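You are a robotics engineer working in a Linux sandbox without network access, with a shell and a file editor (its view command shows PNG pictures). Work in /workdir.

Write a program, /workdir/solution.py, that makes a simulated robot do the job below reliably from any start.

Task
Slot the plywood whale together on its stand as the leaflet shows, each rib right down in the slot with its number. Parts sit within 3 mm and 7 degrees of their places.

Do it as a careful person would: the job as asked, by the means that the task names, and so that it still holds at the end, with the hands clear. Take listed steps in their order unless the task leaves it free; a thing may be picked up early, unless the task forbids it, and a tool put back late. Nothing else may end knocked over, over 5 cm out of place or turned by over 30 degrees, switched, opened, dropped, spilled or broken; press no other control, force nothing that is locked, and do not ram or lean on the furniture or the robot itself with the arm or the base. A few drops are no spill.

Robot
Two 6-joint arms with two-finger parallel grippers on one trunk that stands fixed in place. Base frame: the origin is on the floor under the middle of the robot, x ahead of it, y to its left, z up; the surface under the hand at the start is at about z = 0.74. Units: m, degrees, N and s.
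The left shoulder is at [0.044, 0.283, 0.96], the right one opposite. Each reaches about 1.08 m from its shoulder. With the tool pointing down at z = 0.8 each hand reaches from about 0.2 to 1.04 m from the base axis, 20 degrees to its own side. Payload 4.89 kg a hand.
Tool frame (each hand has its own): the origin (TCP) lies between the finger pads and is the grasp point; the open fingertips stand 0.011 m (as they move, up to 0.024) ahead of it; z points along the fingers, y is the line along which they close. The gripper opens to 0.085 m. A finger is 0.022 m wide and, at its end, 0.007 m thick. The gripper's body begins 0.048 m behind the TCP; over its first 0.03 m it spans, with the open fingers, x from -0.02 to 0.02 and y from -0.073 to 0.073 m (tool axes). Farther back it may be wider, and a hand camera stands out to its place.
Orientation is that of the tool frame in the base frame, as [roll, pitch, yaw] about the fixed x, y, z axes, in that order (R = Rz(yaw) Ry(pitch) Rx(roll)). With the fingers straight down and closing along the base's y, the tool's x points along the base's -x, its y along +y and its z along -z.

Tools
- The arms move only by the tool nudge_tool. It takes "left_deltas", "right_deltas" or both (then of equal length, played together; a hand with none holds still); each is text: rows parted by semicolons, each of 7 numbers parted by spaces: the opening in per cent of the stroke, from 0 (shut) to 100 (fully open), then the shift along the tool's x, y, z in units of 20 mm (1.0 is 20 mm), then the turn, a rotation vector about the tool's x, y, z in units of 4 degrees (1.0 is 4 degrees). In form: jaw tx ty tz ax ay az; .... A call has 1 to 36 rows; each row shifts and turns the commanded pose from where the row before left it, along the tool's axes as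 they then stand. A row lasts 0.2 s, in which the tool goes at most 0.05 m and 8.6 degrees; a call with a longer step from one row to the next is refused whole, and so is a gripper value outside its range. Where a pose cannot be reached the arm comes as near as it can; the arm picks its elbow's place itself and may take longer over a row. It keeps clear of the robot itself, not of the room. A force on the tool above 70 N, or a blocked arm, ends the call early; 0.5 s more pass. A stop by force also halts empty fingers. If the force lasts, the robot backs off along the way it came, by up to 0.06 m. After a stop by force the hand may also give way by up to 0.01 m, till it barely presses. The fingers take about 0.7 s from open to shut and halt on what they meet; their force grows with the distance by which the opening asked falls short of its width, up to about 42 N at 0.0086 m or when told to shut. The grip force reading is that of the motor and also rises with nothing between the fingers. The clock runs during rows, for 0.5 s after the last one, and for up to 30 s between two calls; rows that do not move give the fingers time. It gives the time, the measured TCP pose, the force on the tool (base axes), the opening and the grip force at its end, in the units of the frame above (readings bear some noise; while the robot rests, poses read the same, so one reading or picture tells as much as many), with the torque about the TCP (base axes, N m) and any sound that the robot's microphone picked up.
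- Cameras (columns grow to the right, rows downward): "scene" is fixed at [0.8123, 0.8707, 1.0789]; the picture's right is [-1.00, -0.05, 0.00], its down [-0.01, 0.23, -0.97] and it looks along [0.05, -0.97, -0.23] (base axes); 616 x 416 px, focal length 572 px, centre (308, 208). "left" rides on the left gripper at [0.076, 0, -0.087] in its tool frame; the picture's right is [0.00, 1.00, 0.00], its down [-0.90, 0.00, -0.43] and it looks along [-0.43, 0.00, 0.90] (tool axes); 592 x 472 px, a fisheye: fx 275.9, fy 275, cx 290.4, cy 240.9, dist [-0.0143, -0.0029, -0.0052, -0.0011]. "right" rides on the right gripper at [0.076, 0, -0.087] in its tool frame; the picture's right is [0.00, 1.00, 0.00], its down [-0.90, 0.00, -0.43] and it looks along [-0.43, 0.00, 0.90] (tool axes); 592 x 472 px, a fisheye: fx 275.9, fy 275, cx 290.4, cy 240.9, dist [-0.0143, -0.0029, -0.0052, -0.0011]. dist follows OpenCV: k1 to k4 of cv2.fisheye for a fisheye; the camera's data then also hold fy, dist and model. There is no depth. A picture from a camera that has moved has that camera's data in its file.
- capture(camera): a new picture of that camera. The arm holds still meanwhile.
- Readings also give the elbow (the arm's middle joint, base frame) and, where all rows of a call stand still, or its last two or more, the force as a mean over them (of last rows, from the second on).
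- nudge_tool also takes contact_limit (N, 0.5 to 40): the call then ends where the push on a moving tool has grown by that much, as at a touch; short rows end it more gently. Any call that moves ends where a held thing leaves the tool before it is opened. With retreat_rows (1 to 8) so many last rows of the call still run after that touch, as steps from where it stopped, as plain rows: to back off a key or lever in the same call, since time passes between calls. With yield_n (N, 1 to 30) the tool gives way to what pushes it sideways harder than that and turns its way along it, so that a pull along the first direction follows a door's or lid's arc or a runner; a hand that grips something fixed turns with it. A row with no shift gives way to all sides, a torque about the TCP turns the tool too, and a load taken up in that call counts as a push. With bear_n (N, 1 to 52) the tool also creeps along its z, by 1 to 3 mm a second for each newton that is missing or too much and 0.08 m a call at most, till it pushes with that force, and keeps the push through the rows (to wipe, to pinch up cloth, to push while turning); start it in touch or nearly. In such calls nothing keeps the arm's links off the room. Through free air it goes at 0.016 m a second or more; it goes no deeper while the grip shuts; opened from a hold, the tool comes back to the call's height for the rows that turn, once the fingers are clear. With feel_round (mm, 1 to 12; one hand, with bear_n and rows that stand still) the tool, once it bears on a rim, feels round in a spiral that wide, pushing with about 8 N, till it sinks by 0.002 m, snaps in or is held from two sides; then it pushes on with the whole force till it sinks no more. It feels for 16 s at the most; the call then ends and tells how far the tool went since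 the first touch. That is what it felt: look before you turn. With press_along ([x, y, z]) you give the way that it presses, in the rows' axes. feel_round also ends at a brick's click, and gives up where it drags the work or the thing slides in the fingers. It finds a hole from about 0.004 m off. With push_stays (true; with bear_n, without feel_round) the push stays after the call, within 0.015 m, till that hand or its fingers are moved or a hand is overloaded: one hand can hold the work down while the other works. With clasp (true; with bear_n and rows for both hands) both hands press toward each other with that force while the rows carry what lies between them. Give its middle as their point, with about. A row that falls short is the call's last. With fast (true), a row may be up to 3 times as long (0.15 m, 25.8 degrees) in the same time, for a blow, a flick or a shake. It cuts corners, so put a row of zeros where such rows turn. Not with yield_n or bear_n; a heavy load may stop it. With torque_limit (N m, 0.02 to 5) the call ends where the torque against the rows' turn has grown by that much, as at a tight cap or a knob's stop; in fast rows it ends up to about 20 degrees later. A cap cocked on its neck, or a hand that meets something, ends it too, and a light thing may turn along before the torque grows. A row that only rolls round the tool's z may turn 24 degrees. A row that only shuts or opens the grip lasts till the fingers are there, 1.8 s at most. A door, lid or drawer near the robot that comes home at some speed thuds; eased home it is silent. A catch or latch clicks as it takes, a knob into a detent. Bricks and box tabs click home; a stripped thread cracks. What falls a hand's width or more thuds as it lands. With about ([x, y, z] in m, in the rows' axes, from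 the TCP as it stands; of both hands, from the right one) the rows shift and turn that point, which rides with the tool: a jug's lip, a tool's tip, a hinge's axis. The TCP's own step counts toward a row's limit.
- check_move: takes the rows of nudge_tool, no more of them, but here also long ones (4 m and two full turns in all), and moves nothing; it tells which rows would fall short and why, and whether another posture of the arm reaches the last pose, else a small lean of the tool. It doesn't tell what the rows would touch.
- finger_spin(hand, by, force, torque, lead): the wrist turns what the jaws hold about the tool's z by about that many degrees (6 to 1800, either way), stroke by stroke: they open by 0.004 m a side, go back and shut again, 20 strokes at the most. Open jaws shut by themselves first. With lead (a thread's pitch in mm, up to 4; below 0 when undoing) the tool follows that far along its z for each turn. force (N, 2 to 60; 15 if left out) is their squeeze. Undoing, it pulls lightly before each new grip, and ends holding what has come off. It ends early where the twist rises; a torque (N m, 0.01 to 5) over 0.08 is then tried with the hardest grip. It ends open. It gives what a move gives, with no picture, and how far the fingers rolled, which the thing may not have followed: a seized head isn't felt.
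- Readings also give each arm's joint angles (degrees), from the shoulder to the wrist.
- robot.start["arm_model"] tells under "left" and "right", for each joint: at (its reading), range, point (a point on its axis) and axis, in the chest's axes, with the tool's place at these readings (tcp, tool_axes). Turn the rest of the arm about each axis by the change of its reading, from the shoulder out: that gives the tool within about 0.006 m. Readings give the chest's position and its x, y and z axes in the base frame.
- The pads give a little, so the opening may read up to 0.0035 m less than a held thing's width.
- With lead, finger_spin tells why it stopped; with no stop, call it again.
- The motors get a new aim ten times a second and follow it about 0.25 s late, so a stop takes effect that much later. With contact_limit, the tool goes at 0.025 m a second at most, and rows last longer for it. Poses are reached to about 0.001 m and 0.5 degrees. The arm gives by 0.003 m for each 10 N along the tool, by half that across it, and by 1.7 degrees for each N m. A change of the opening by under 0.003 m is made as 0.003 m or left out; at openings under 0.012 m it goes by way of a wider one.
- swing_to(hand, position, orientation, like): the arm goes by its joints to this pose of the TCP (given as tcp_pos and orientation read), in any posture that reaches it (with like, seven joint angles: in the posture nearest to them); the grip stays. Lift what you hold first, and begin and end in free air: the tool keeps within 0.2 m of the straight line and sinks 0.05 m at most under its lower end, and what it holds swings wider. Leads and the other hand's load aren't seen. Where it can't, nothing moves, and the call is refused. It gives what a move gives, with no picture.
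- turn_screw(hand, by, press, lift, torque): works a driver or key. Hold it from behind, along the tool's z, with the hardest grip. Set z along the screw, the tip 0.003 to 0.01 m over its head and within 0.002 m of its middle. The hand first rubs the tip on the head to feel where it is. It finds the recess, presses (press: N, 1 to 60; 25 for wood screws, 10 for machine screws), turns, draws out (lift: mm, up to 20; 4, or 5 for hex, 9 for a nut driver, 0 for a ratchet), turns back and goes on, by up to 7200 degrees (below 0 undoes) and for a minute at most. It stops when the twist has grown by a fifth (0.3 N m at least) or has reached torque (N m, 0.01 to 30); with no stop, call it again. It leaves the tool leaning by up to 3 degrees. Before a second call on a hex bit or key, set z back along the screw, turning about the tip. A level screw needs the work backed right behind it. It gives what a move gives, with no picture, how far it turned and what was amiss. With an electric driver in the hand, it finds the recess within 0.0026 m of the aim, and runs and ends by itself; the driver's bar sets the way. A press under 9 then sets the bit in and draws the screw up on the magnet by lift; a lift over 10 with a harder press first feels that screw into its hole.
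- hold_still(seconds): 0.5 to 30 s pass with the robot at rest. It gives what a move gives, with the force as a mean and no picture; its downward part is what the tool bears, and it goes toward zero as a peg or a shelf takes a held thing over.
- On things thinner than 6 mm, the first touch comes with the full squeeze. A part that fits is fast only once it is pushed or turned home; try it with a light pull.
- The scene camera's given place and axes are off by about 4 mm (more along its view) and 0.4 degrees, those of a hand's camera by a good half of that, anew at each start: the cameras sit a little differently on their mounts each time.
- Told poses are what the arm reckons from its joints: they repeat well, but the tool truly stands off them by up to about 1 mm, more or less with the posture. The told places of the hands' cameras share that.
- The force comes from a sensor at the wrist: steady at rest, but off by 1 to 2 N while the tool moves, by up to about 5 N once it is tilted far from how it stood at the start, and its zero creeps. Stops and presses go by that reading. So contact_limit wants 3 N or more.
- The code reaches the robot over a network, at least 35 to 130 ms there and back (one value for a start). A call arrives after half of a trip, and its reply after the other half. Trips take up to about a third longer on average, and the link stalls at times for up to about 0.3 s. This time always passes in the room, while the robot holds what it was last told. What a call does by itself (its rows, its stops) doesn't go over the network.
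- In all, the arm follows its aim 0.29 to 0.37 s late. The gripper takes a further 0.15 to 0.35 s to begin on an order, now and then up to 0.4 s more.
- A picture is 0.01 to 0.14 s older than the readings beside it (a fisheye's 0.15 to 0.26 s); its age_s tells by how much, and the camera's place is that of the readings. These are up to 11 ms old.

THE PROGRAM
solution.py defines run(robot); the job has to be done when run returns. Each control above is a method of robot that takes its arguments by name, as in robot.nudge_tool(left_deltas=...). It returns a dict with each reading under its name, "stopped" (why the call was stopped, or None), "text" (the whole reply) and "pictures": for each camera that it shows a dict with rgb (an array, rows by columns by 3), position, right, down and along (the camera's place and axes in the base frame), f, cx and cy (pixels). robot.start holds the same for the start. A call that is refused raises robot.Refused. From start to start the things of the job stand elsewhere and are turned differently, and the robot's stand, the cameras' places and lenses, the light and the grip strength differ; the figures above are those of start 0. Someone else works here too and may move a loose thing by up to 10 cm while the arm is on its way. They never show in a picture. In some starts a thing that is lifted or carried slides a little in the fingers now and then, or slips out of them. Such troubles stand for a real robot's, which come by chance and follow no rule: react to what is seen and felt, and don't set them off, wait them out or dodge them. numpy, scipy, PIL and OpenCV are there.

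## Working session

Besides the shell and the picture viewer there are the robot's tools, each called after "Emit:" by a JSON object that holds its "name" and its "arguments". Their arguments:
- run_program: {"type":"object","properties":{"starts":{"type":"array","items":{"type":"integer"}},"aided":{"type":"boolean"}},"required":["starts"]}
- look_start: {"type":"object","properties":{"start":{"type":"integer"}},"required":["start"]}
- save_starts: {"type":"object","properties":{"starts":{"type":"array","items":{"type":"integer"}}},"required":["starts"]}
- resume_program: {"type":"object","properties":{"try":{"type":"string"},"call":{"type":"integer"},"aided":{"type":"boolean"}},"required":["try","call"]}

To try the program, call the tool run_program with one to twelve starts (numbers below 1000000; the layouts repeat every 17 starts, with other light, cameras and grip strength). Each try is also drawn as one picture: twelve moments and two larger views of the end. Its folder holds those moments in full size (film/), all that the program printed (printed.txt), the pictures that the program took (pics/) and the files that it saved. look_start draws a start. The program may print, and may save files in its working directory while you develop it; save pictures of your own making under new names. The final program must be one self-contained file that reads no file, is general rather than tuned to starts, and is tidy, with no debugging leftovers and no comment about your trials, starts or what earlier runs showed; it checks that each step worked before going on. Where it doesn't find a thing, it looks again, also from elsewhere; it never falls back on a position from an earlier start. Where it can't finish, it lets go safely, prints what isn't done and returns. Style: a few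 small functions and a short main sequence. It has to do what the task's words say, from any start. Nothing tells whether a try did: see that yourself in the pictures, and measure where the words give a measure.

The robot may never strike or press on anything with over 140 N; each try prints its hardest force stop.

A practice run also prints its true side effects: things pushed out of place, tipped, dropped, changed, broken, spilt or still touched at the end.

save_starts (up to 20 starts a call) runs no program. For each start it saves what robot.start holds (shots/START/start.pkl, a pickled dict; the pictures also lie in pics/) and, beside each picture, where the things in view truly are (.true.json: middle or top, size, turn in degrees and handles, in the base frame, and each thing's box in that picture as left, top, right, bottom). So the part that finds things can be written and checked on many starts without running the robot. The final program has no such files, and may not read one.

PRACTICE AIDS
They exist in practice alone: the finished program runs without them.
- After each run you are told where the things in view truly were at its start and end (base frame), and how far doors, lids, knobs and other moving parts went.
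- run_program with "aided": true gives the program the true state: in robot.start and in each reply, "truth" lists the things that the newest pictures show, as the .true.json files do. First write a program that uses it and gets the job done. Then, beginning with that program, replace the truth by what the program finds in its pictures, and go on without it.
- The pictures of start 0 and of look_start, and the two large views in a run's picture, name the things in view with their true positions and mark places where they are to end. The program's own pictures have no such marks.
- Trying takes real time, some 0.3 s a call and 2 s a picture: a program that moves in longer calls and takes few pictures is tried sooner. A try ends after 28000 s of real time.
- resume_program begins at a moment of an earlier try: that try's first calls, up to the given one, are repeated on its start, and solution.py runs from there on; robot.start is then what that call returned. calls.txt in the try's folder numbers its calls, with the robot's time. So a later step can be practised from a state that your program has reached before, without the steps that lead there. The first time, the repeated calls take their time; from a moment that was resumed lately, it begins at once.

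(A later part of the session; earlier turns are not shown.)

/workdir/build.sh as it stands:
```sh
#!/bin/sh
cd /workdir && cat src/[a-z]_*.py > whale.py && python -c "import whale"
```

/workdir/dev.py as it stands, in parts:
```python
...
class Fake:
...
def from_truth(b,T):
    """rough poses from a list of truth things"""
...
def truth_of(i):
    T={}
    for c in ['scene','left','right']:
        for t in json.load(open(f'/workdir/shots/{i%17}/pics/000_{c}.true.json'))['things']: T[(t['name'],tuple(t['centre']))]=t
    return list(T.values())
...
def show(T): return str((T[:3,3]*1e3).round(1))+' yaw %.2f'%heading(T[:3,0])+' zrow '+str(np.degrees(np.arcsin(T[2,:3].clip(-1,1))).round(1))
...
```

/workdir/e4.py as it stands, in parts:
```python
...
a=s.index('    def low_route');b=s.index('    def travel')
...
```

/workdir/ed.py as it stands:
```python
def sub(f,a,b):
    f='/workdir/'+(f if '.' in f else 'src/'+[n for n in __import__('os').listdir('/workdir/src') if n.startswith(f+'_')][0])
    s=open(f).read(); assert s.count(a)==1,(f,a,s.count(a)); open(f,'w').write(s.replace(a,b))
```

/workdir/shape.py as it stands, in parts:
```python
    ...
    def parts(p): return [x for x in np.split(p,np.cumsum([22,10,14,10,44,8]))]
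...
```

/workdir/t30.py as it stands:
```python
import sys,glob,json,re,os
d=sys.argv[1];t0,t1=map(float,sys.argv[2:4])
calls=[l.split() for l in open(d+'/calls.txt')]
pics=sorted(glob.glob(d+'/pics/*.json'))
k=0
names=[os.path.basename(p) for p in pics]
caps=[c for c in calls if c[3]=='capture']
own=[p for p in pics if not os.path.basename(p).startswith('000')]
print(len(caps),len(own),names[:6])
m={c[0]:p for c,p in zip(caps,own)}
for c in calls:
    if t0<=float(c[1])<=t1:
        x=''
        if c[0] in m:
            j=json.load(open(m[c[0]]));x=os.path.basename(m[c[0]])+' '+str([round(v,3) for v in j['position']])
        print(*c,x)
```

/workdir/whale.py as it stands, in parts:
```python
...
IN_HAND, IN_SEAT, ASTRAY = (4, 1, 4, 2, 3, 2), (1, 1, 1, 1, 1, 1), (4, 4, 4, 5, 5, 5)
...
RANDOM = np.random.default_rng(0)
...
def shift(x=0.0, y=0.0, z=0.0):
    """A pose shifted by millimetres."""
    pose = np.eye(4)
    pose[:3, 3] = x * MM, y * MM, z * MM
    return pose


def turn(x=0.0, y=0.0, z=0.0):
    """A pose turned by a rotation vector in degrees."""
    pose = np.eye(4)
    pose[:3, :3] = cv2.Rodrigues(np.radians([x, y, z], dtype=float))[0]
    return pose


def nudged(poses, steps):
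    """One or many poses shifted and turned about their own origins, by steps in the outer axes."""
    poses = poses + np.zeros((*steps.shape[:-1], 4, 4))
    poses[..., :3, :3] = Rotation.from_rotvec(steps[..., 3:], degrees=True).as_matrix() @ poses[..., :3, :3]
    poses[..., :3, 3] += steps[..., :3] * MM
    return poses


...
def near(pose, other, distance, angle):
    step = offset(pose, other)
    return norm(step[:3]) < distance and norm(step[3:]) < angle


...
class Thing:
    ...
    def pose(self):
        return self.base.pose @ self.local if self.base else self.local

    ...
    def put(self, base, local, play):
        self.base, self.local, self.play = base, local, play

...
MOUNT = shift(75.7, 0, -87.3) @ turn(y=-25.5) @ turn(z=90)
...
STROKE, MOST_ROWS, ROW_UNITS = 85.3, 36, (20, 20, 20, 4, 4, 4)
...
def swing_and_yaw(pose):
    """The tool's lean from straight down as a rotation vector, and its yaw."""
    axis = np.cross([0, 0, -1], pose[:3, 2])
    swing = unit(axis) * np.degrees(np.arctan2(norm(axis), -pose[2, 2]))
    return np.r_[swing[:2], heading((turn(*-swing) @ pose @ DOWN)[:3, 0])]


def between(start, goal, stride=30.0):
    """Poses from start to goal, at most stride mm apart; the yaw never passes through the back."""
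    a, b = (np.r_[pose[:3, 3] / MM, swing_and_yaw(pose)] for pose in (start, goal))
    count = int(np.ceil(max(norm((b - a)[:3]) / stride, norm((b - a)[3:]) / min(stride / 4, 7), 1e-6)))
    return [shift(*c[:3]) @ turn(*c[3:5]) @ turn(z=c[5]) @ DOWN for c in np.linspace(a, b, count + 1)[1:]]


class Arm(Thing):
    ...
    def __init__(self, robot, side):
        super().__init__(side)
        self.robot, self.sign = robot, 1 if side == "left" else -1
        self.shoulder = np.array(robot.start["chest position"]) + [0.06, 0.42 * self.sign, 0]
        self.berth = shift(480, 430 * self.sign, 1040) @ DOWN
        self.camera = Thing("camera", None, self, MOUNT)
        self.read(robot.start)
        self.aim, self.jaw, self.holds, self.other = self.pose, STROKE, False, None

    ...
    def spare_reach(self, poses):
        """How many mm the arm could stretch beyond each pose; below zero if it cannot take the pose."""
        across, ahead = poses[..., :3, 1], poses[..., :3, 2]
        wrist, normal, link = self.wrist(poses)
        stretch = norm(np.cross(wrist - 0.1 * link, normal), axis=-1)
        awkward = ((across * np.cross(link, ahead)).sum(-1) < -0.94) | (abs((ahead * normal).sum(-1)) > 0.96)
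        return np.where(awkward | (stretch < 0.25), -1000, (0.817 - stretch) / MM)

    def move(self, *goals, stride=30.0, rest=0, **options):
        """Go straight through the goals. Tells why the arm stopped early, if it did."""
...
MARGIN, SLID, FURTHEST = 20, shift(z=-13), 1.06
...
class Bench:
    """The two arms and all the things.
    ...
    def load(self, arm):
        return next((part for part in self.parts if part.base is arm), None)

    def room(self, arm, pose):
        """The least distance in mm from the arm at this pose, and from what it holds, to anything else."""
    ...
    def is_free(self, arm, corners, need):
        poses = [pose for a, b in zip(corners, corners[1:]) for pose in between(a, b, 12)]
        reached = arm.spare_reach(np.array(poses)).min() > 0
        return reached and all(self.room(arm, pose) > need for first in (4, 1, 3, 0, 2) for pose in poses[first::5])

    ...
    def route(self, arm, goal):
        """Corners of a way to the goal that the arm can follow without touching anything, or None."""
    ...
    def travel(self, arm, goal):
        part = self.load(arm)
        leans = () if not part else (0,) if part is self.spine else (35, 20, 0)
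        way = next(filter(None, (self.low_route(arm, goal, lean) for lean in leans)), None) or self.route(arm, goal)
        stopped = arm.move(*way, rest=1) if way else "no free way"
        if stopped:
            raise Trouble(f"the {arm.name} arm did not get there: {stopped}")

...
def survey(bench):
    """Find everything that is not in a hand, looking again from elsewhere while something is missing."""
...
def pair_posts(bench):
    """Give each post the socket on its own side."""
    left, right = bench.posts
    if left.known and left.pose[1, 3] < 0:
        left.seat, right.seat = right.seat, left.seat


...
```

Emit:
{"name": "run_program", "arguments": {"starts": [231,232,233,234,245]}}

```text
start 231: the program ran to its end; ended at 1071 s after 450 calls; force stops 0; side effects: none; picture: runs/062_start231/film.png
truly, at the start (base frame, m): whale stand middle [0.798, -0.043, 0.752], turned -76.0 degrees; forked post middle [0.672, 0.287, 0.788], turned 0.0 degrees; forked post middle [0.688, -0.357, 0.788], turned -23.0 degrees; whale spine middle [0.965, 0.023, 0.798], turned -79.0 degrees; whale rib middle [0.822, 0.264, 0.793], turned 0.0 degrees; whale rib middle [0.792, -0.496, 0.791], turned -23.0 degrees; whale rib middle [0.761, -0.377, 0.788], turned -23.0 degrees; whale rib middle [0.748, 0.164, 0.785], turned 0.0 degrees; whale rib middle [0.834, -0.397, 0.782], turned -23.0 degrees; whale rib middle [0.823, 0.156, 0.778], turned 0.0 degrees; whale rib middle [0.72, -0.473, 0.775], turned -23.0 degrees; whale rib middle [0.747, 0.269, 0.771], turned 0.0 degrees; whale rib middle [0.653, -0.44, 0.768], turned -23.0 degrees; whale rib middle [0.673, 0.214, 0.764], turned 0.0 degrees; water spout middle [0.673, 0.147, 0.779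], turned 0.0 degrees; tail fluke middle [0.963, -0.292, 0.757], turned 13.0 degrees
truly, at the end (base frame, m): whale stand middle [0.798, -0.046, 0.752], turned -76.0 degrees; forked post middle [0.776, 0.043, 0.792], turned -76.0 degrees; forked post middle [0.82, -0.134, 0.792], turned -76.0 degrees; whale spine middle [0.802, -0.061, 0.849], turned -76.0 degrees; whale rib middle [0.773, 0.055, 0.839], turned -76.0 degrees; whale rib middle [0.779, 0.03, 0.838], turned 104.0 degrees; whale rib middle [0.785, 0.005, 0.835], turned 103.0 degrees; whale rib middle [0.792, -0.02, 0.832], turned 104.0 degrees; whale rib middle [0.798, -0.046, 0.829], turned -76.0 degrees; whale rib middle [0.804, -0.071, 0.828], turned 105.0 degrees; whale rib middle [0.81, -0.096, 0.828], turned -76.0 degrees; whale rib middle [0.817, -0.121, 0.831], turned 104.0 degrees; whale rib middle [0.823, -0.146, 0.836], turned -76.0 degrees; whale rib middle [0.673, 0.214, 0.764], turned 0.0 degrees; water spout middle [0.673, 0.147, 0.779], turned 0.0 degrees; tail fluke middle [0.963, -0.292, 0.757], turned 13.0 degrees
rib 10: the right arm did not get there: no free way
rib 10: the right arm did not get there: no free way
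rib 10: the right arm did not get there: no free way
rib 10: the right arm did not get there: no free way
rib 10: the right arm did not get there: no free way
rib 10: the right arm did not get there: no free way
rib 10: the right arm did not get there: no free way
rib 10: the right arm did not get there: no free way
rib 10: the right arm did not get there: no free way
rib 10: the right arm did not get there: no free way
rib 10: the right arm did not get there: no free way
rib 10: the right arm did not get there: no free way
rib 10: the right arm did not get there: no free way
rib 10: the right arm did not get there: no free way
rib 10: the right arm did not get there: no free way
rib 10: the right arm did not get there: no free way
rib 10: the right arm did not get there: no free way
rib 10: the right arm did not get there: no free way
Stopped: the rib 10 could not be fitted
Not done: rib 10, spout, fluke

start 232: the program ran to its end; ended at 1378 s after 582 calls; force stops 0; side effects: none; picture: runs/062_start232/film.png
truly, at the start (base frame, m): whale stand middle [0.76, 0.037, 0.752], turned -73.0 degrees; forked post middle [0.699, 0.37, 0.788], turned 5.0 degrees; forked post middle [0.681, -0.204, 0.788], turned -1.0 degrees; whale spine middle [0.939, 0.107, 0.798], turned -90.0 degrees; whale rib middle [0.851, 0.361, 0.793], turned 5.0 degrees; whale rib middle [0.829, -0.295, 0.791], turned -1.0 degrees; whale rib middle [0.756, -0.195, 0.788], turned -1.0 degrees; whale rib middle [0.785, 0.254, 0.785], turned 5.0 degrees; whale rib middle [0.831, -0.187, 0.782], turned -1.0 degrees; whale rib middle [0.86, 0.253, 0.778], turned 5.0 degrees; whale rib middle [0.754, -0.3, 0.775], turned -1.0 degrees; whale rib middle [0.776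, 0.359, 0.771], turned 5.0 degrees; whale rib middle [0.679, -0.294, 0.768], turned -1.0 degrees; whale rib middle [0.706, 0.297, 0.764], turned 5.0 degrees; water spout middle [0.712, 0.231, 0.779], turned 5.0 degrees; tail fluke middle [1.045, -0.169, 0.757], turned 23.0 degrees
truly, at the end (base frame, m): whale stand middle [0.76, 0.037, 0.752], turned -73.0 degrees; forked post middle [0.734, 0.124, 0.792], turned -73.0 degrees; forked post middle [0.787, -0.05, 0.792], turned -73.0 degrees; whale spine middle [0.765, 0.021, 0.849], turned -73.0 degrees; whale rib middle [0.73, 0.136, 0.839], turned -73.0 degrees; whale rib middle [0.738, 0.111, 0.838], turned -73.0 degrees; whale rib middle [0.745, 0.086, 0.835], turned -73.0 degrees; whale rib middle [0.753, 0.061, 0.832], turned 107.0 degrees; whale rib middle [0.76, 0.036, 0.829], turned -73.0 degrees; whale rib middle [0.768, 0.012, 0.828], turned -72.0 degrees; whale rib middle [0.776, -0.013, 0.828], turned -73.0 degrees; whale rib middle [0.783, -0.038, 0.831], turned 107.0 degrees; whale rib middle [0.791, -0.063, 0.835], turned -73.0 degrees; whale rib middle [0.799, -0.088, 0.842], turned 107.0 degrees; water spout middle [0.722, 0.163, 0.886], turned -73.0 degrees; tail fluke middle [0.817, -0.149, 0.893], turned -73.0 degrees
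The whale is slotted together.

start 233: the program ran to its end; ended at 1590 s after 641 calls; force stops 0; side effects: none; picture: runs/062_start233/film.png
truly, at the start (base frame, m): whale stand middle [0.873, -0.108, 0.752], turned -88.0 degrees; forked post middle [0.752, 0.226, 0.788], turned -1.0 degrees; forked post middle [0.753, -0.404, 0.788], turned 18.0 degrees; whale spine middle [0.975, -0.059, 0.798], turned -93.0 degrees; whale rib middle [0.902, 0.201, 0.793], turned -1.0 degrees; whale rib middle [0.923, -0.44, 0.791], turned 18.0 degrees; whale rib middle [0.821, -0.371, 0.788], turned 18.0 degrees; whale rib middle [0.825, 0.102, 0.785], turned -1.0 degrees; whale rib middle [0.889, -0.338, 0.782], turned 18.0 degrees; whale rib middle [0.9, 0.092, 0.778], turned -1.0 degrees; whale rib middle [0.854, -0.47, 0.775], turned 18.0 degrees; whale rib middle [0.827, 0.207, 0.771], turned -1.0 degrees; whale rib middle [0.781, -0.489, 0.768], turned 18.0 degrees; whale rib middle [0.751, 0.153, 0.764], turned -1.0 degrees; water spout middle [0.749, 0.086, 0.779], turned -1.0 degrees; tail fluke middle [1.068, -0.439, 0.757], turned -6.0 degrees
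truly, at the end (base frame, m): whale stand middle [0.873, -0.105, 0.752], turned -88.0 degrees; forked post middle [0.87, -0.014, 0.792], turned -88.0 degrees; forked post middle [0.876, -0.196, 0.792], turned -88.0 degrees; whale spine middle [0.873, -0.121, 0.849], turned -88.0 degrees; whale rib middle [0.869, -0.001, 0.839], turned 92.0 degrees; whale rib middle [0.87, -0.027, 0.838], turned -88.0 degrees; whale rib middle [0.871, -0.053, 0.835], turned 92.0 degrees; whale rib middle [0.872, -0.079, 0.832], turned 92.0 degrees; whale rib middle [0.873, -0.105, 0.829], turned -88.0 degrees; whale rib middle [0.874, -0.131, 0.828], turned 91.0 degrees; whale rib middle [0.875, -0.157, 0.828], turned -87.0 degrees; whale rib middle [0.876, -0.183, 0.831], turned -88.0 degrees; whale rib middle [0.876, -0.209, 0.835], turned -88.0 degrees; whale rib middle [0.877, -0.235, 0.842], turned -88.0 degrees; water spout middle [0.868, 0.027, 0.886], turned -88.0 degrees; tail fluke middle [0.88, -0.299, 0.893], turned -88.0 degrees
spout: it has slipped out of the fingers
The whale is slotted together.

start 234: the program ran to its end; ended at 1521 s after 621 calls; force stops 0; side effects: none; picture: runs/062_start234/film.png
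truly, at the start (base frame, m): whale stand middle [0.847, -0.05, 0.752], turned -92.0 degrees; forked post middle [0.789, 0.286, 0.788], turned -4.0 degrees; forked post middle [0.71, -0.264, 0.788], turned -3.0 degrees; whale spine middle [0.99, -0.074, 0.798], turned -90.0 degrees; whale rib middle [0.937, 0.253, 0.793], turned -4.0 degrees; whale rib middle [0.856, -0.359, 0.791], turned -3.0 degrees; whale rib middle [0.786, -0.258, 0.788], turned -3.0 degrees; whale rib middle [0.856, 0.158, 0.785], turned -4.0 degrees; whale rib middle [0.861, -0.252, 0.782], turned -3.0 degrees; whale rib middle [0.93, 0.145, 0.778], turned -4.0 degrees; whale rib middle [0.781, -0.362, 0.775], turned -3.0 degrees; whale rib middle [0.863, 0.263, 0.771], turned -4.0 degrees; whale rib middle [0.706, -0.354, 0.768], turned -3.0 degrees; whale rib middle [0.784, 0.213, 0.764], turned -4.0 degrees; water spout middle [0.78, 0.146, 0.779], turned -4.0 degrees; tail fluke middle [0.951, -0.389, 0.757], turned 23.0 degrees
truly, at the end (base frame, m): whale stand middle [0.845, -0.051, 0.752], turned -92.0 degrees; forked post middle [0.849, 0.04, 0.792], turned -93.0 degrees; forked post middle [0.842, -0.142, 0.792], turned -92.0 degrees; whale spine middle [0.845, -0.067, 0.849], turned -92.0 degrees; whale rib middle [0.85, 0.053, 0.839], turned 88.0 degrees; whale rib middle [0.849, 0.027, 0.838], turned -93.0 degrees; whale rib middle [0.848, 0.001, 0.835], turned -93.0 degrees; whale rib middle [0.847, -0.025, 0.832], turned 87.0 degrees; whale rib middle [0.845, -0.051, 0.829], turned -94.0 degrees; whale rib middle [0.845, -0.077, 0.828], turned 87.0 degrees; whale rib middle [0.843, -0.103, 0.828], turned -93.0 degrees; whale rib middle [0.842, -0.129, 0.831], turned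 88.0 degrees; whale rib middle [0.841, -0.155, 0.835], turned -92.0 degrees; whale rib middle [0.84, -0.181, 0.842], turned 88.0 degrees; water spout middle [0.851, 0.081, 0.886], turned -92.0 degrees; tail fluke middle [0.837, -0.245, 0.893], turned -93.0 degrees
The whale is slotted together.

start 245: the program ran to its end; ended at 1330 s after 566 calls; force stops 0; side effects: none; picture: runs/062_start245/film.png
truly, at the start (base frame, m): whale stand middle [0.743, -0.018, 0.752], turned -70.0 degrees; forked post middle [0.724, 0.348, 0.788], turned 5.0 degrees; forked post middle [0.69, -0.255, 0.788], turned -13.0 degrees; whale spine middle [0.944, 0.077, 0.798], turned -93.0 degrees; whale rib middle [0.876, 0.338, 0.793], turned 5.0 degrees; whale rib middle [0.817, -0.375, 0.791], turned -13.0 degrees; whale rib middle [0.765, -0.263, 0.788], turned -13.0 degrees; whale rib middle [0.81, 0.232, 0.785], turned 5.0 degrees; whale rib middle [0.841, -0.27, 0.782], turned -13.0 degrees; whale rib middle [0.886, 0.23, 0.778], turned 5.0 degrees; whale rib middle [0.742, -0.365, 0.775], turned -13.0 degrees; whale rib middle [0.801, 0.336, 0.771], turned 5.0 degrees; whale rib middle [0.67, -0.343, 0.768], turned -13.0 degrees; whale rib middle [0.731, 0.275, 0.764], turned 5.0 degrees; water spout middle [0.737, 0.208, 0.779], turned 5.0 degrees; tail fluke middle [0.957, -0.358, 0.757], turned -24.0 degrees
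truly, at the end (base frame, m): whale stand middle [0.743, -0.018, 0.752], turned -70.0 degrees; forked post middle [0.713, 0.068, 0.792], turned -70.0 degrees; forked post middle [0.774, -0.104, 0.792], turned -70.0 degrees; whale spine middle [0.749, -0.033, 0.849], turned -70.0 degrees; whale rib middle [0.709, 0.08, 0.839], turned -70.0 degrees; whale rib middle [0.717, 0.056, 0.838], turned 110.0 degrees; whale rib middle [0.726, 0.031, 0.835], turned -71.0 degrees; whale rib middle [0.735, 0.007, 0.832], turned 109.0 degrees; whale rib middle [0.743, -0.018, 0.829], turned -70.0 degrees; whale rib middle [0.752, -0.043, 0.828], turned -70.0 degrees; whale rib middle [0.761, -0.067, 0.828], turned -71.0 degrees; whale rib middle [0.769, -0.091, 0.831], turned 109.0 degrees; whale rib middle [0.778, -0.116, 0.835], turned -69.0 degrees; whale rib middle [0.787, -0.14, 0.842], turned 111.0 degrees; water spout middle [0.699, 0.107, 0.886], turned 110.0 degrees; tail fluke middle [0.808, -0.201, 0.893], turned -71.0 degrees
The whale is slotted together.
```

```bash
cd /workdir; python t30.py runs/062_start231 900 1100 | tail -32
```

```text
419 1010.3 s capture 464_left.json [0.706, 0.025, 0.933]
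420 1010.3 s capture 465_right.json [0.794, -0.156, 1.004]
421 1012.2 s nudge_tool 
422 1014.0 s nudge_tool 
423 1017.3 s nudge_tool 
424 1018.6 s nudge_tool 
425 1020.0 s nudge_tool 
426 1021.3 s nudge_tool 
427 1022.2 s nudge_tool 
428 1023.5 s nudge_tool 
429 1025.0 s nudge_tool 
430 1025.0 s capture 475_left.json [0.706, 0.025, 0.933]
431 1025.0 s capture 476_right.json [0.802, -0.152, 0.987]
432 1031.3 s nudge_tool 
433 1033.5 s nudge_tool 
434 1035.7 s nudge_tool 
435 1037.9 s nudge_tool 
436 1040.1 s nudge_tool 
437 1042.3 s nudge_tool 
438 1044.5 s nudge_tool 
439 1046.7 s nudge_tool 
440 1048.9 s nudge_tool 
441 1051.1 s nudge_tool 
442 1053.3 s nudge_tool 
443 1055.5 s nudge_tool 
444 1057.7 s nudge_tool 
445 1059.9 s nudge_tool 
446 1062.0 s nudge_tool 
447 1064.2 s nudge_tool 
448 1066.4 s nudge_tool 
449 1068.6 s nudge_tool 
450 1070.8 s nudge_tool 
```

View /workdir/runs/062_start231/film.png

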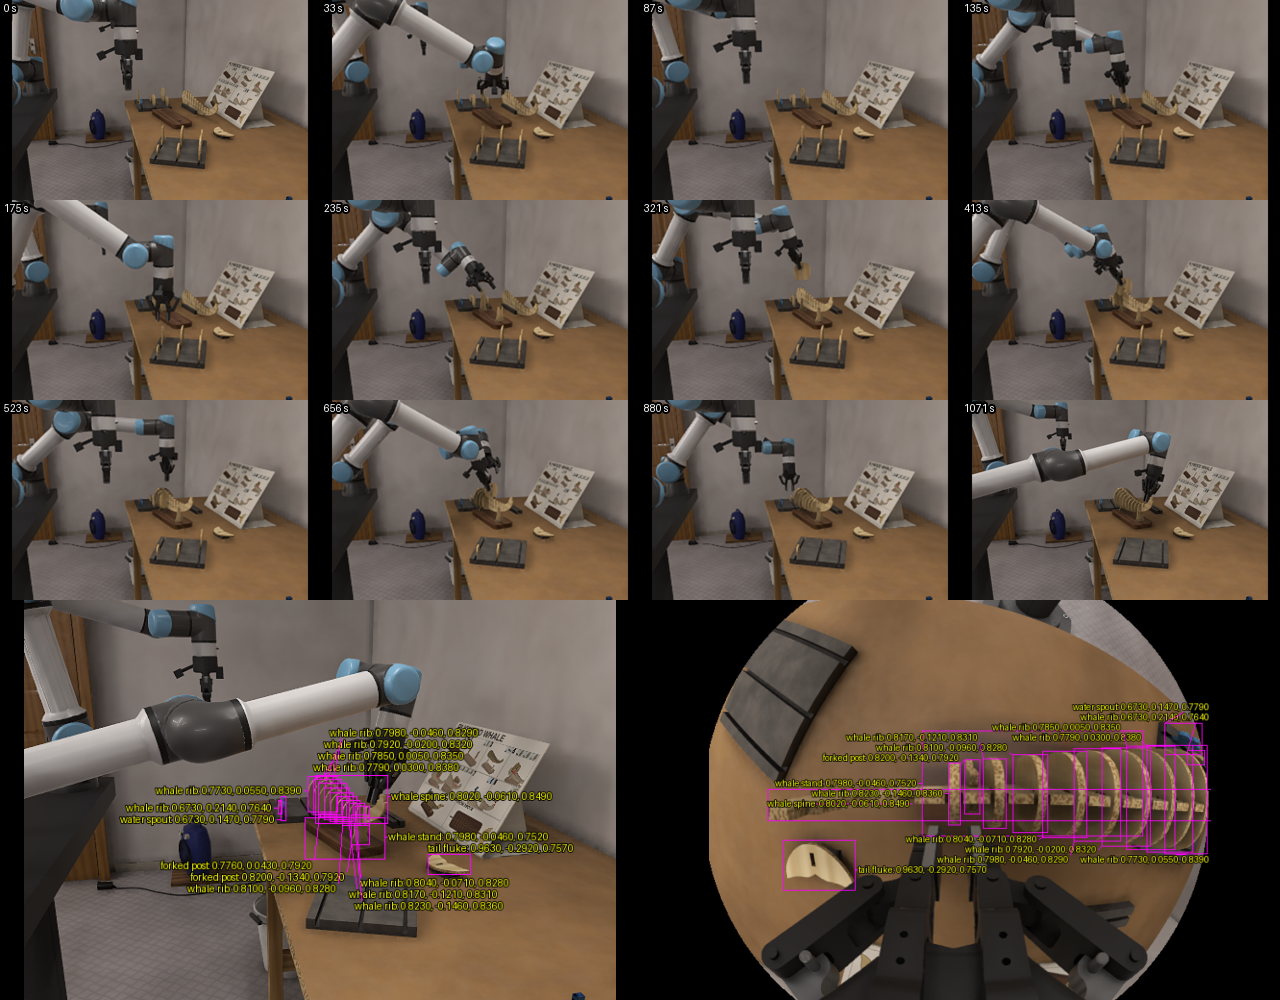

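```bash
cd /workdir && cat > t36.py <<'E'
from dev import *
d='runs/062_start231/pics/'
F=Fake();b=Bench(F);from_truth(b,truth_of(231));pair_posts(b)
b.stand.local=shift(798,-46,752)@turn(z=-76)
for p in b.parts[:12]: p.put(p.seat,np.eye(4),IN_SEAT)
j=json.load(open(d+'476_right.json'));a=b.right;T=np.eye(4);T[:3,:3]=Rotation.from_matrix(np.array([j['right'],j['down'],j['along']]).T).as_matrix();T[:3,3]=j['position']
a.local=a.aim=T@inv(MOUNT);a.width=14;a.jaw=STROKE;b.left.local=b.left.aim=b.left.berth
print(show(a.pose),swing_and_yaw(a.pose),'spare',a.spare_reach(a.pose),'room',b.room(a,a.pose))
t=time.time();print(b.route(a,a.berth),time.time()-t)
for mm in range(0,40,4): print(mm,a.spare_reach(shift(z=mm)@a.pose).round(1),round(b.room(a,shift(z=mm)@a.pose),1),'|',a.spare_reach(a.pose@shift(z=-mm)).round(1),round(b.room(a,a.pose@shift(z=-mm)),1))
for ang in range(0,360,45):
    P=[shift(*turn(z=ang)[:3,0]*mm)@a.pose for mm in (12,25,37,50)];print(ang,[(int(a.spare_reach(p)),round(b.room(a,p),1)) for p in P])
E
python t36.py
```

```text
[ 850.6 -139.8  883.4] yaw -165.82 zrow [ 15.1   0.1 -74.9] [-3.64 14.64 14.17] spare 1.2253859181390325 room 13.208626838163443
[array([[-0.94, -0.24, -0.25,  0.85],
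       [-0.24,  0.97, -0.06, -0.14],
       [ 0.26,  0.  , -0.97,  0.88],
       [ 0.  ,  0.  ,  0.  ,  1.  ]]), array([[-0.94, -0.24, -0.25,  0.79],
       [-0.24,  0.97, -0.06, -0.16],
       [ 0.26,  0.  , -0.97,  1.04],
       [ 0.  ,  0.  ,  0.  ,  1.  ]]), array([[-1.  ,  0.  ,  0.  ,  0.48],
       [ 0.  ,  1.  ,  0.  , -0.43],
       [-0.  ,  0.  , -1.  ,  1.04],
       [ 0.  ,  0.  ,  0.  ,  1.  ]]), array([[-1.  ,  0.  ,  0.  ,  0.48],
       [ 0.  ,  1.  ,  0.  , -0.43],
       [-0.  ,  0.  , -1.  ,  1.04],
       [ 0.  ,  0.  ,  0.  ,  1.  ]]), array([[-1.  ,  0.  ,  0.  ,  0.48],
       [ 0.  ,  1.  ,  0.  , -0.43],
       [-0.  ,  0.  , -1.  ,  1.04],
       [ 0.  ,  0.  ,  0.  ,  1.  ]])] 0.16979146003723145
0 1.2 13.2 | 1.2 13.2
4 0.3 14.9 | -0.7 15.6
8 -0.6 16.9 | -2.6 18.3
12 -1.6 18.3 | -4.5 20.6
16 -2.5 19.4 | -6.5 22.3
20 -3.5 21.4 | -8.4 24.6
24 -4.5 23.2 | -10.4 26.9
28 -5.5 24.1 | -12.4 28.7
32 -6.6 25.7 | -14.4 30.6
36 -7.6 27.5 | -16.4 32.5
0 [(-9, np.float64(23.7)), (-22, np.float64(31.7)), (-33, np.float64(39.5)), (-45, np.float64(39.5))]
45 [(-9, np.float64(22.9)), (-21, np.float64(28.6)), (-31, np.float64(33.8)), (-43, np.float64(39.5))]
90 [(-2, np.float64(18.6)), (-7, np.float64(18.3)), (-11, np.float64(19.5)), (-16, np.float64(16.4))]
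135 [(6, np.float64(12.1)), (11, np.float64(13.5)), (16, np.float64(11.5)), (21, np.float64(8.3))]
180 [(12, np.float64(6.9)), (24, np.float64(5.7)), (35, np.float64(5.2)), (47, np.float64(11.1))]
225 [(11, np.float64(2.7)), (23, np.float64(-4.0)), (33, np.float64(-6.5)), (45, np.float64(-5.1))]
270 [(5, np.float64(9.1)), (9, np.float64(5.9)), (12, np.float64(3.0)), (16, np.float64(-0.1))]
315 [(-3, np.float64(18.2)), (-9, np.float64(24.9)), (-15, np.float64(30.0)), (-21, np.float64(34.5))]
```

```bash
cd /workdir && nproc && python - <<'E'
from ed import sub
sub('d','''        poses = [pose for a, b in zip(corners, corners[1:]) for pose in between(a, b, 12)]
        reached = arm.spare_reach(np.array(poses)).min() > 0
''','''        """If the way keeps this far from everything, and is within reach or no further out than its start."""
        poses = [pose for a, b in zip(corners, corners[1:]) for pose in between(a, b, 12)]
        reached = arm.spare_reach(np.array(poses)).min() > np.clip(arm.spare_reach(corners[0]) - 1, -20, 0)
''')
sub('d','''    def park(self, arm):
        """Take the arm out of the way; the other one first, if that blocks it."""
        if not near(arm.aim, arm.berth, 5, 5):
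            if not self.route(arm, arm.berth):
                self.travel(arm.other, arm.other.berth)
            self.travel(arm, arm.berth)
''','''    def work_free(self, arm):
        """Take short steps toward more room and more spare reach, till there is a way to the berth."""
        for _ in range(8):
            if self.route(arm, arm.berth):
                return
            need = min(self.room(arm, arm.aim) - 2, MARGIN)
            steps = nudged(arm.aim, RANDOM.uniform(-1, 1, (120, 6)) * (15, 15, 15, 6, 6, 6))
            steps = sorted(steps, key=lambda pose: -self.room(arm, pose) - min(arm.spare_reach(pose), 30) / 2)
            step = next((pose for pose in steps if self.is_free(arm, [arm.aim, pose], need)), arm.aim)
            arm.move(step, stride=4, contact_limit=6)

    def park(self, arm):
        """Take the arm out of the way; the other one first, if that blocks it."""
        if not near(arm.aim, arm.berth, 5, 5):
            if not self.route(arm, arm.berth) and self.route(arm.other, arm.other.berth):
                self.travel(arm.other, arm.other.berth)
            self.work_free(arm)
            self.travel(arm, arm.berth)
''')
sub('g','''    if isinstance(trouble, Missing) or not part.known:
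        survey(bench)
''','''    for arm in bench.arms:
        bench.work_free(arm)
    if isinstance(trouble, Missing) or not part.known:
        survey(bench)
''')
E
./build.sh; cat >> t36.py <<'E'
def mv(*g,**k): a.local=a.aim=g[-1];print('    move',len(g),(a.pose[:3,3]*1e3).round(),swing_and_yaw(a.pose).round(),a.spare_reach(a.pose).round(1),round(b.room(a,a.pose),1))
a.move=mv;P=a.pose
for s in (shift(z=0),shift(z=8),shift(3,0,0),shift(10,0,-10),shift(0,0,-12),shift(0,-15,-10),shift(-10,-5,-15),shift(20,0,5)):
    a.local=a.aim=s@P;t=time.time();print('spare',a.spare_reach(a.pose).round(1),'room',round(b.room(a,a.pose),1),'route',bool(b.route(a,a.berth)))
    try: b.park(a)
    except Trouble as e: print('   ',e)
    print('   %.1fs'%(time.time()-t))
E
python t36.py | tail -n +38
```

```text
2
   0.7s
spare -0.6 room 16.9 route True
    move 5 [ 480. -430. 1040.] [ 0. -0.  0.] 378.0 40.0
   0.9s
spare -1.6 room 15.8 route True
    move 5 [ 480. -430. 1040.] [ 0. -0.  0.] 378.0 40.0
   0.9s
spare -5.9 room 14.6 route True
    move 5 [ 480. -430. 1040.] [ 0. -0.  0.] 378.0 40.0
   1.0s
spare 3.8 room 7.9 route True
    move 5 [ 480. -430. 1040.] [ 0. -0.  0.] 378.0 40.0
   1.0s
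spare 8.2 room 8.4 route FalseTraceback (most recent call last):
  File "/workdir/t36.py", line 17, in <module>
    try: b.park(a)
         ~~~~~~^^^
  File "/workdir/whale.py", line 736, in park
    self.travel(arm.other, arm.other.berth)
    ~~~~~~~~~~~^^^^^^^^^^^^^^^^^^^^^^^^^^^^
  File "/workdir/whale.py", line 717, in travel
    stopped = arm.move(*way, rest=1) if way else "no free way"
              ~~~~~~~~^^^^^^^^^^^^^^
  File "/workdir/whale.py", line 551, in move
    reply = self.robot.nudge_tool(**{self.name + "_deltas": text}, **options)
            ^^^^^^^^^^^^^^^^^^^^^
AttributeError: 'Fake' object has no attribute 'nudge_tool'
```

```bash
cd /workdir && sed -i 's/^a.move=mv;/a.move=mv;b.left.move=lambda *g,**k:None;/' t36.py && python t36.py | tail -n +48
```

```text
spare 3.8 room 7.9 route True
    move 5 [ 480. -430. 1040.] [ 0. -0.  0.] 378.0 40.0
   1.0s
spare 8.2 room 8.4 route False
    move 1 [ 863. -155.  884.] [-2. 12. 18.] 8.1 23.1
    move 1 [ 875. -158.  892.] [ 4.  7. 21.] 25.0 35.6
    move 5 [ 480. -430. 1040.] [ 0. -0.  0.] 378.0 40.0
   3.4s
spare 15.4 room 1.1 route True
    move 5 [ 480. -430. 1040.] [ 0. -0.  0.] 378.0 40.0
   1.1s
spare -18.5 room 32.2 route True
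    move 5 [ 480. -430. 1040.] [ 0. -0.  0.] 378.0 40.0
   0.9s
```

```bash
cd /workdir && ./build.sh && awk 'length>120' whale.py; cp whale.py solution.py; mkdir -p old/c11b && cp src/* old/c11b/
```

```text
(no output)
```

Emit:
{"name": "run_program", "arguments": {"starts": [235,236,237,241,248]}}

```text
start 235: the program ran to its end; ended at 1431 s after 611 calls; force stops 0; side effects: none; picture: runs/063_start235/film.png
truly, at the start (base frame, m): whale stand middle [0.796, 0.113, 0.752], turned -68.0 degrees; forked post middle [0.672, 0.48, 0.788], turned -1.0 degrees; forked post middle [0.64, -0.158, 0.788], turned -1.0 degrees; whale spine middle [0.955, 0.139, 0.798], turned -94.0 degrees; whale rib middle [0.821, 0.453, 0.793], turned -1.0 degrees; whale rib middle [0.788, -0.249, 0.791], turned -1.0 degrees; whale rib middle [0.715, -0.15, 0.788], turned -1.0 degrees; whale rib middle [0.744, 0.355, 0.785], turned -1.0 degrees; whale rib middle [0.79, -0.141, 0.782], turned -1.0 degrees; whale rib middle [0.819, 0.345, 0.778], turned -1.0 degrees; whale rib middle [0.713, -0.255, 0.775], turned -1.0 degrees; whale rib middle [0.746, 0.46, 0.771], turned -1.0 degrees; whale rib middle [0.638, -0.248, 0.768], turned -1.0 degrees; whale rib middle [0.67, 0.407, 0.764], turned -1.0 degrees; water spout middle [0.668, 0.34, 0.779], turned -1.0 degrees; tail fluke middle [0.898, -0.181, 0.757], turned 23.0 degrees
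truly, at the end (base frame, m): whale stand middle [0.796, 0.113, 0.752], turned -68.0 degrees; forked post middle [0.763, 0.197, 0.792], turned -68.0 degrees; forked post middle [0.83, 0.028, 0.792], turned -68.0 degrees; whale spine middle [0.802, 0.097, 0.849], turned -68.0 degrees; whale rib middle [0.758, 0.209, 0.839], turned -68.0 degrees; whale rib middle [0.767, 0.185, 0.838], turned 112.0 degrees; whale rib middle [0.777, 0.161, 0.835], turned 112.0 degrees; whale rib middle [0.787, 0.136, 0.832], turned 112.0 degrees; whale rib middle [0.796, 0.112, 0.829], turned -68.0 degrees; whale rib middle [0.806, 0.088, 0.828], turned 111.0 degrees; whale rib middle [0.815, 0.064, 0.828], turned -68.0 degrees; whale rib middle [0.825, 0.04, 0.831], turned -68.0 degrees; whale rib middle [0.835, 0.016, 0.835], turned 112.0 degrees; whale rib middle [0.845, -0.009, 0.842], turned 112.0 degrees; water spout middle [0.748, 0.235, 0.886], turned -69.0 degrees; tail fluke middle [0.868, -0.068, 0.893], turned -68.0 degrees
The whale is slotted together.

start 236: the program ran to its end; ended at 1332 s after 575 calls; force stops 0; side effects: none; picture: runs/063_start236/film.png
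truly, at the start (base frame, m): whale stand middle [0.832, 0.041, 0.752], turned -101.0 degrees; forked post middle [0.747, 0.39, 0.788], turned 6.0 degrees; forked post middle [0.712, -0.257, 0.788], turned -1.0 degrees; whale spine middle [1.02, -0.001, 0.798], turned -89.0 degrees; whale rib middle [0.899, 0.384, 0.793], turned 6.0 degrees; whale rib middle [0.861, -0.347, 0.791], turned -1.0 degrees; whale rib middle [0.787, -0.248, 0.788], turned -1.0 degrees; whale rib middle [0.835, 0.276, 0.785], turned 6.0 degrees; whale rib middle [0.862, -0.239, 0.782], turned -1.0 degrees; whale rib middle [0.911, 0.277, 0.778], turned 6.0 degrees; whale rib middle [0.786, -0.353, 0.775], turned -1.0 degrees; whale rib middle [0.824, 0.381, 0.771], turned 6.0 degrees; whale rib middle [0.711, -0.347, 0.768], turned -1.0 degrees; whale rib middle [0.755, 0.318, 0.764], turned 6.0 degrees; water spout middle [0.763, 0.251, 0.779], turned 6.0 degrees; tail fluke middle [0.957, -0.289, 0.757], turned -7.0 degrees
truly, at the end (base frame, m): whale stand middle [0.832, 0.041, 0.752], turned -102.0 degrees; forked post middle [0.851, 0.13, 0.792], turned -102.0 degrees; forked post middle [0.814, -0.048, 0.792], turned -102.0 degrees; whale spine middle [0.829, 0.025, 0.849], turned -102.0 degrees; whale rib middle [0.853, 0.142, 0.839], turned -101.0 degrees; whale rib middle [0.848, 0.117, 0.838], turned 79.0 degrees; whale rib middle [0.843, 0.091, 0.835], turned -101.0 degrees; whale rib middle [0.838, 0.066, 0.832], turned 77.0 degrees; whale rib middle [0.832, 0.041, 0.829], turned -101.0 degrees; whale rib middle [0.828, 0.015, 0.828], turned 79.0 degrees; whale rib middle [0.822, -0.01, 0.828], turned -102.0 degrees; whale rib middle [0.817, -0.036, 0.831], turned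 78.0 degrees; whale rib middle [0.812, -0.061, 0.835], turned -102.0 degrees; whale rib middle [0.806, -0.087, 0.842], turned 78.0 degrees; water spout middle [0.859, 0.17, 0.886], turned -102.0 degrees; tail fluke middle [0.794, -0.149, 0.893], turned -101.0 degrees
The whale is slotted together.

start 237: the program ran to its end; ended at 647 s after 301 calls; force stops 0; side effects: none; picture: runs/063_start237/film.png
truly, at the start (base frame, m): whale stand middle [0.856, 0.044, 0.752], turned -93.0 degrees; forked post middle [0.731, 0.375, 0.788], turned 9.0 degrees; forked post middle [0.75, -0.189, 0.788], turned 5.0 degrees; whale spine middle [0.97, 0.089, 0.798], turned -97.0 degrees; whale rib middle [0.883, 0.375, 0.793], turned 9.0 degrees; whale rib middle [0.907, -0.263, 0.791], turned 5.0 degrees; whale rib middle [0.824, -0.173, 0.788], turned 5.0 degrees; whale rib middle [0.824, 0.264, 0.785], turned 9.0 degrees; whale rib middle [0.898, -0.156, 0.782], turned 5.0 degrees; whale rib middle [0.899, 0.268, 0.778], turned 9.0 degrees; whale rib middle [0.833, -0.277, 0.775], turned 5.0 degrees; whale rib middle [0.808, 0.368, 0.771], turned 9.0 degrees; whale rib middle [0.758, -0.279, 0.768], turned 5.0 degrees; whale rib middle [0.742, 0.303, 0.764], turned 9.0 degrees; water spout middle [0.752, 0.236, 0.779], turned 9.0 degrees; tail fluke middle [0.994, -0.255, 0.757], turned -5.0 degrees
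truly, at the end (base frame, m): whale stand middle [0.856, 0.044, 0.752], turned -93.0 degrees; forked post middle [0.861, 0.135, 0.792], turned -93.0 degrees; forked post middle [0.851, -0.046, 0.792], turned -93.0 degrees; whale spine middle [0.855, 0.029, 0.849], turned -93.0 degrees; whale rib middle [0.992, 0.305, 0.795], turned 3.0 degrees; whale rib middle [0.907, -0.263, 0.791], turned 5.0 degrees; whale rib middle [0.823, -0.173, 0.788], turned 5.0 degrees; whale rib middle [0.922, 0.07, 0.761], turned -3.0 degrees; whale rib middle [0.897, -0.156, 0.782], turned 5.0 degrees; whale rib middle [0.994, 0.228, 0.776], turned 0.0 degrees; whale rib middle [0.833, -0.277, 0.775], turned 5.0 degrees; whale rib middle [0.917, 0.284, 0.769], turned 3.0 degrees; whale rib middle [0.758, -0.279, 0.768], turned 5.0 degrees; whale rib middle [0.844, 0.26, 0.762], turned 3.0 degrees; water spout middle [0.849, 0.208, 0.763], turned 7.0 degrees; tail fluke middle [0.994, -0.255, 0.757], turned -5.0 degrees
spine: the spine is not where it was
rib 1: there is no grip within reach
rib 1: there is no grip within reach
rib 1: there is no grip within reach
rib 1: there is no grip within reach
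rib 1: there is no grip within reach
rib 1: there is no grip within reach
rib 1: there is no grip within reach
rib 1: there is no grip within reach
rib 1: there is no grip within reach
rib 1: there is no grip within reach
rib 1: there is no grip within reach
rib 1: there is no grip within reach
rib 1: there is no grip within reach
rib 1: there is no grip within reach
rib 1: there is no grip within reach
rib 1: there is no grip within reach
rib 1: there is no grip within reach
rib 1: there is no grip within reach
Stopped: the rib 1 could not be fitted
Not done: rib 1, rib 2, rib 3, rib 4, rib 5, rib 6, rib 7, rib 8, rib 9, rib 10, spout, fluke

start 241: the program ran to its end; ended at 1691 s after 680 calls; force stops 0; side effects: none; picture: runs/063_start241/film.png
truly, at the start (base frame, m): whale stand middle [0.763, 0.004, 0.752], turned -68.0 degrees; forked post middle [0.73, 0.352, 0.788], turned -2.0 degrees; forked post middle [0.713, -0.22, 0.788], turned -13.0 degrees; whale spine middle [0.961, -0.048, 0.798], turned -89.0 degrees; whale rib middle [0.879, 0.325, 0.793], turned -2.0 degrees; whale rib middle [0.841, -0.339, 0.791], turned -13.0 degrees; whale rib middle [0.789, -0.227, 0.788], turned -13.0 degrees; whale rib middle [0.801, 0.227, 0.785], turned -2.0 degrees; whale rib middle [0.864, -0.234, 0.782], turned -13.0 degrees; whale rib middle [0.875, 0.217, 0.778], turned -2.0 degrees; whale rib middle [0.766, -0.329, 0.775], turned -13.0 degrees; whale rib middle [0.804, 0.332, 0.771], turned -2.0 degrees; whale rib middle [0.694, -0.308, 0.768], turned -13.0 degrees; whale rib middle [0.727, 0.279, 0.764], turned -2.0 degrees; water spout middle [0.725, 0.212, 0.779], turned -2.0 degrees; tail fluke middle [0.946, -0.349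, 0.757], turned -2.0 degrees
truly, at the end (base frame, m): whale stand middle [0.763, 0.004, 0.752], turned -68.0 degrees; forked post middle [0.728, 0.088, 0.792], turned -68.0 degrees; forked post middle [0.797, -0.081, 0.792], turned -68.0 degrees; whale spine middle [0.769, -0.011, 0.849], turned -68.0 degrees; whale rib middle [0.724, 0.1, 0.839], turned -68.0 degrees; whale rib middle [0.733, 0.076, 0.838], turned 112.0 degrees; whale rib middle [0.743, 0.052, 0.835], turned -68.0 degrees; whale rib middle [0.753, 0.028, 0.832], turned 112.0 degrees; whale rib middle [0.763, 0.004, 0.829], turned -68.0 degrees; whale rib middle [0.773, -0.021, 0.828], turned -68.0 degrees; whale rib middle [0.782, -0.045, 0.828], turned -68.0 degrees; whale rib middle [0.792, -0.069, 0.831], turned -68.0 degrees; whale rib middle [0.802, -0.093, 0.835], turned -68.0 degrees; whale rib middle [0.812, -0.117, 0.842], turned 112.0 degrees; water spout middle [0.713, 0.126, 0.886], turned 112.0 degrees; tail fluke middle [0.836, -0.176, 0.893], turned -68.0 degrees
rib 7: the rib 7 is not where it was
rib 8: it has slid in the fingers
rib 10: the rib 10 is not where it was
The whale is slotted together.

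start 248: the program ran to its end; ended at 6460 s after 2709 calls; force stops 0; side effects: wh spine on the floor; wh rib1 on the floor; wh rib2 on the floor; wh rib3 on the floor; wh rib4 on the floor; wh rib5 on the floor; picture: runs/063_start248/film.png
truly, at the start (base frame, m): whale stand middle [0.798, -0.043, 0.752], turned -76.0 degrees; forked post middle [0.672, 0.287, 0.788], turned 0.0 degrees; forked post middle [0.688, -0.357, 0.788], turned -23.0 degrees; whale spine middle [0.965, 0.023, 0.798], turned -79.0 degrees; whale rib middle [0.822, 0.264, 0.793], turned 0.0 degrees; whale rib middle [0.792, -0.496, 0.791], turned -23.0 degrees; whale rib middle [0.761, -0.377, 0.788], turned -23.0 degrees; whale rib middle [0.748, 0.164, 0.785], turned 0.0 degrees; whale rib middle [0.834, -0.397, 0.782], turned -23.0 degrees; whale rib middle [0.823, 0.156, 0.778], turned 0.0 degrees; whale rib middle [0.72, -0.473, 0.775], turned -23.0 degrees; whale rib middle [0.747, 0.269, 0.771], turned 0.0 degrees; whale rib middle [0.653, -0.44, 0.768], turned -23.0 degrees; whale rib middle [0.673, 0.214, 0.764], turned 0.0 degrees; water spout middle [0.673, 0.147, 0.779], turned 0.0 degrees; tail fluke middle [0.963, -0.292, 0.757], turned 13.0 degrees
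truly, at the end (base frame, m): whale stand middle [0.796, -0.039, 0.752], turned -76.0 degrees; forked post middle [0.757, 0.135, 0.763], turned -40.0 degrees; forked post middle [0.818, -0.128, 0.792], turned -76.0 degrees; whale spine middle [0.34, 0.3, 0.052], turned 44.0 degrees; whale rib middle [0.254, 0.216, 0.05], turned 42.0 degrees; whale rib middle [0.272, 0.234, 0.047], turned -138.0 degrees; whale rib middle [0.291, 0.252, 0.043], turned -138.0 degrees; whale rib middle [0.309, 0.271, 0.039], turned -137.0 degrees; whale rib middle [0.328, 0.288, 0.036], turned 43.0 degrees; whale rib middle [0.346, 0.307, 0.032], turned -137.0 degrees; whale rib middle [0.364, 0.325, 0.03], turned 44.0 degrees; whale rib middle [0.383, 0.343, 0.031], turned -136.0 degrees; whale rib middle [0.054, 0.453, 0.003], turned 75.0 degrees; whale rib middle [0.346, 0.438, 0.003], turned -23.0 degrees; water spout middle [0.244, -0.154, 0.003], turned -75.0 degrees; tail fluke middle [0.469, 0.427, 0.093], turned 44.0 degrees
spine: the spine is not where it was
spine: the spine is not where it was
spine: it or its seat is nowhere to be seen
Stopped: the spine could not be fitted
Not done: post 1, spine, rib 1, rib 2, rib 3, rib 4, rib 5, rib 6, rib 7, rib 8, rib 9, rib 10, spout, fluke
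```

```bash
cd /workdir; ls runs | tail -6; ls runs/063_start237/film runs/063_start248/film; cmp whale.py solution.py && echo same
```

```text
062_start245
063_start235
063_start236
063_start237
063_start241
063_start248
runs/063_start237/film:
00_0s.png
01_19s.png
02_51s.png
03_100s.png
04_141s.png
05_181s.png
06_216s.png
07_274s.png
08_371s.png
09_436s.png
10_552s.png
11_647s.png

runs/063_start248/film:
00_0s.png
01_117s.png
02_269s.png
03_539s.png
04_1056s.png
05_1479s.png
06_2290s.png
07_3130s.png
08_4049s.png
09_4735s.png
10_5544s.png
11_6460s.png
same
```

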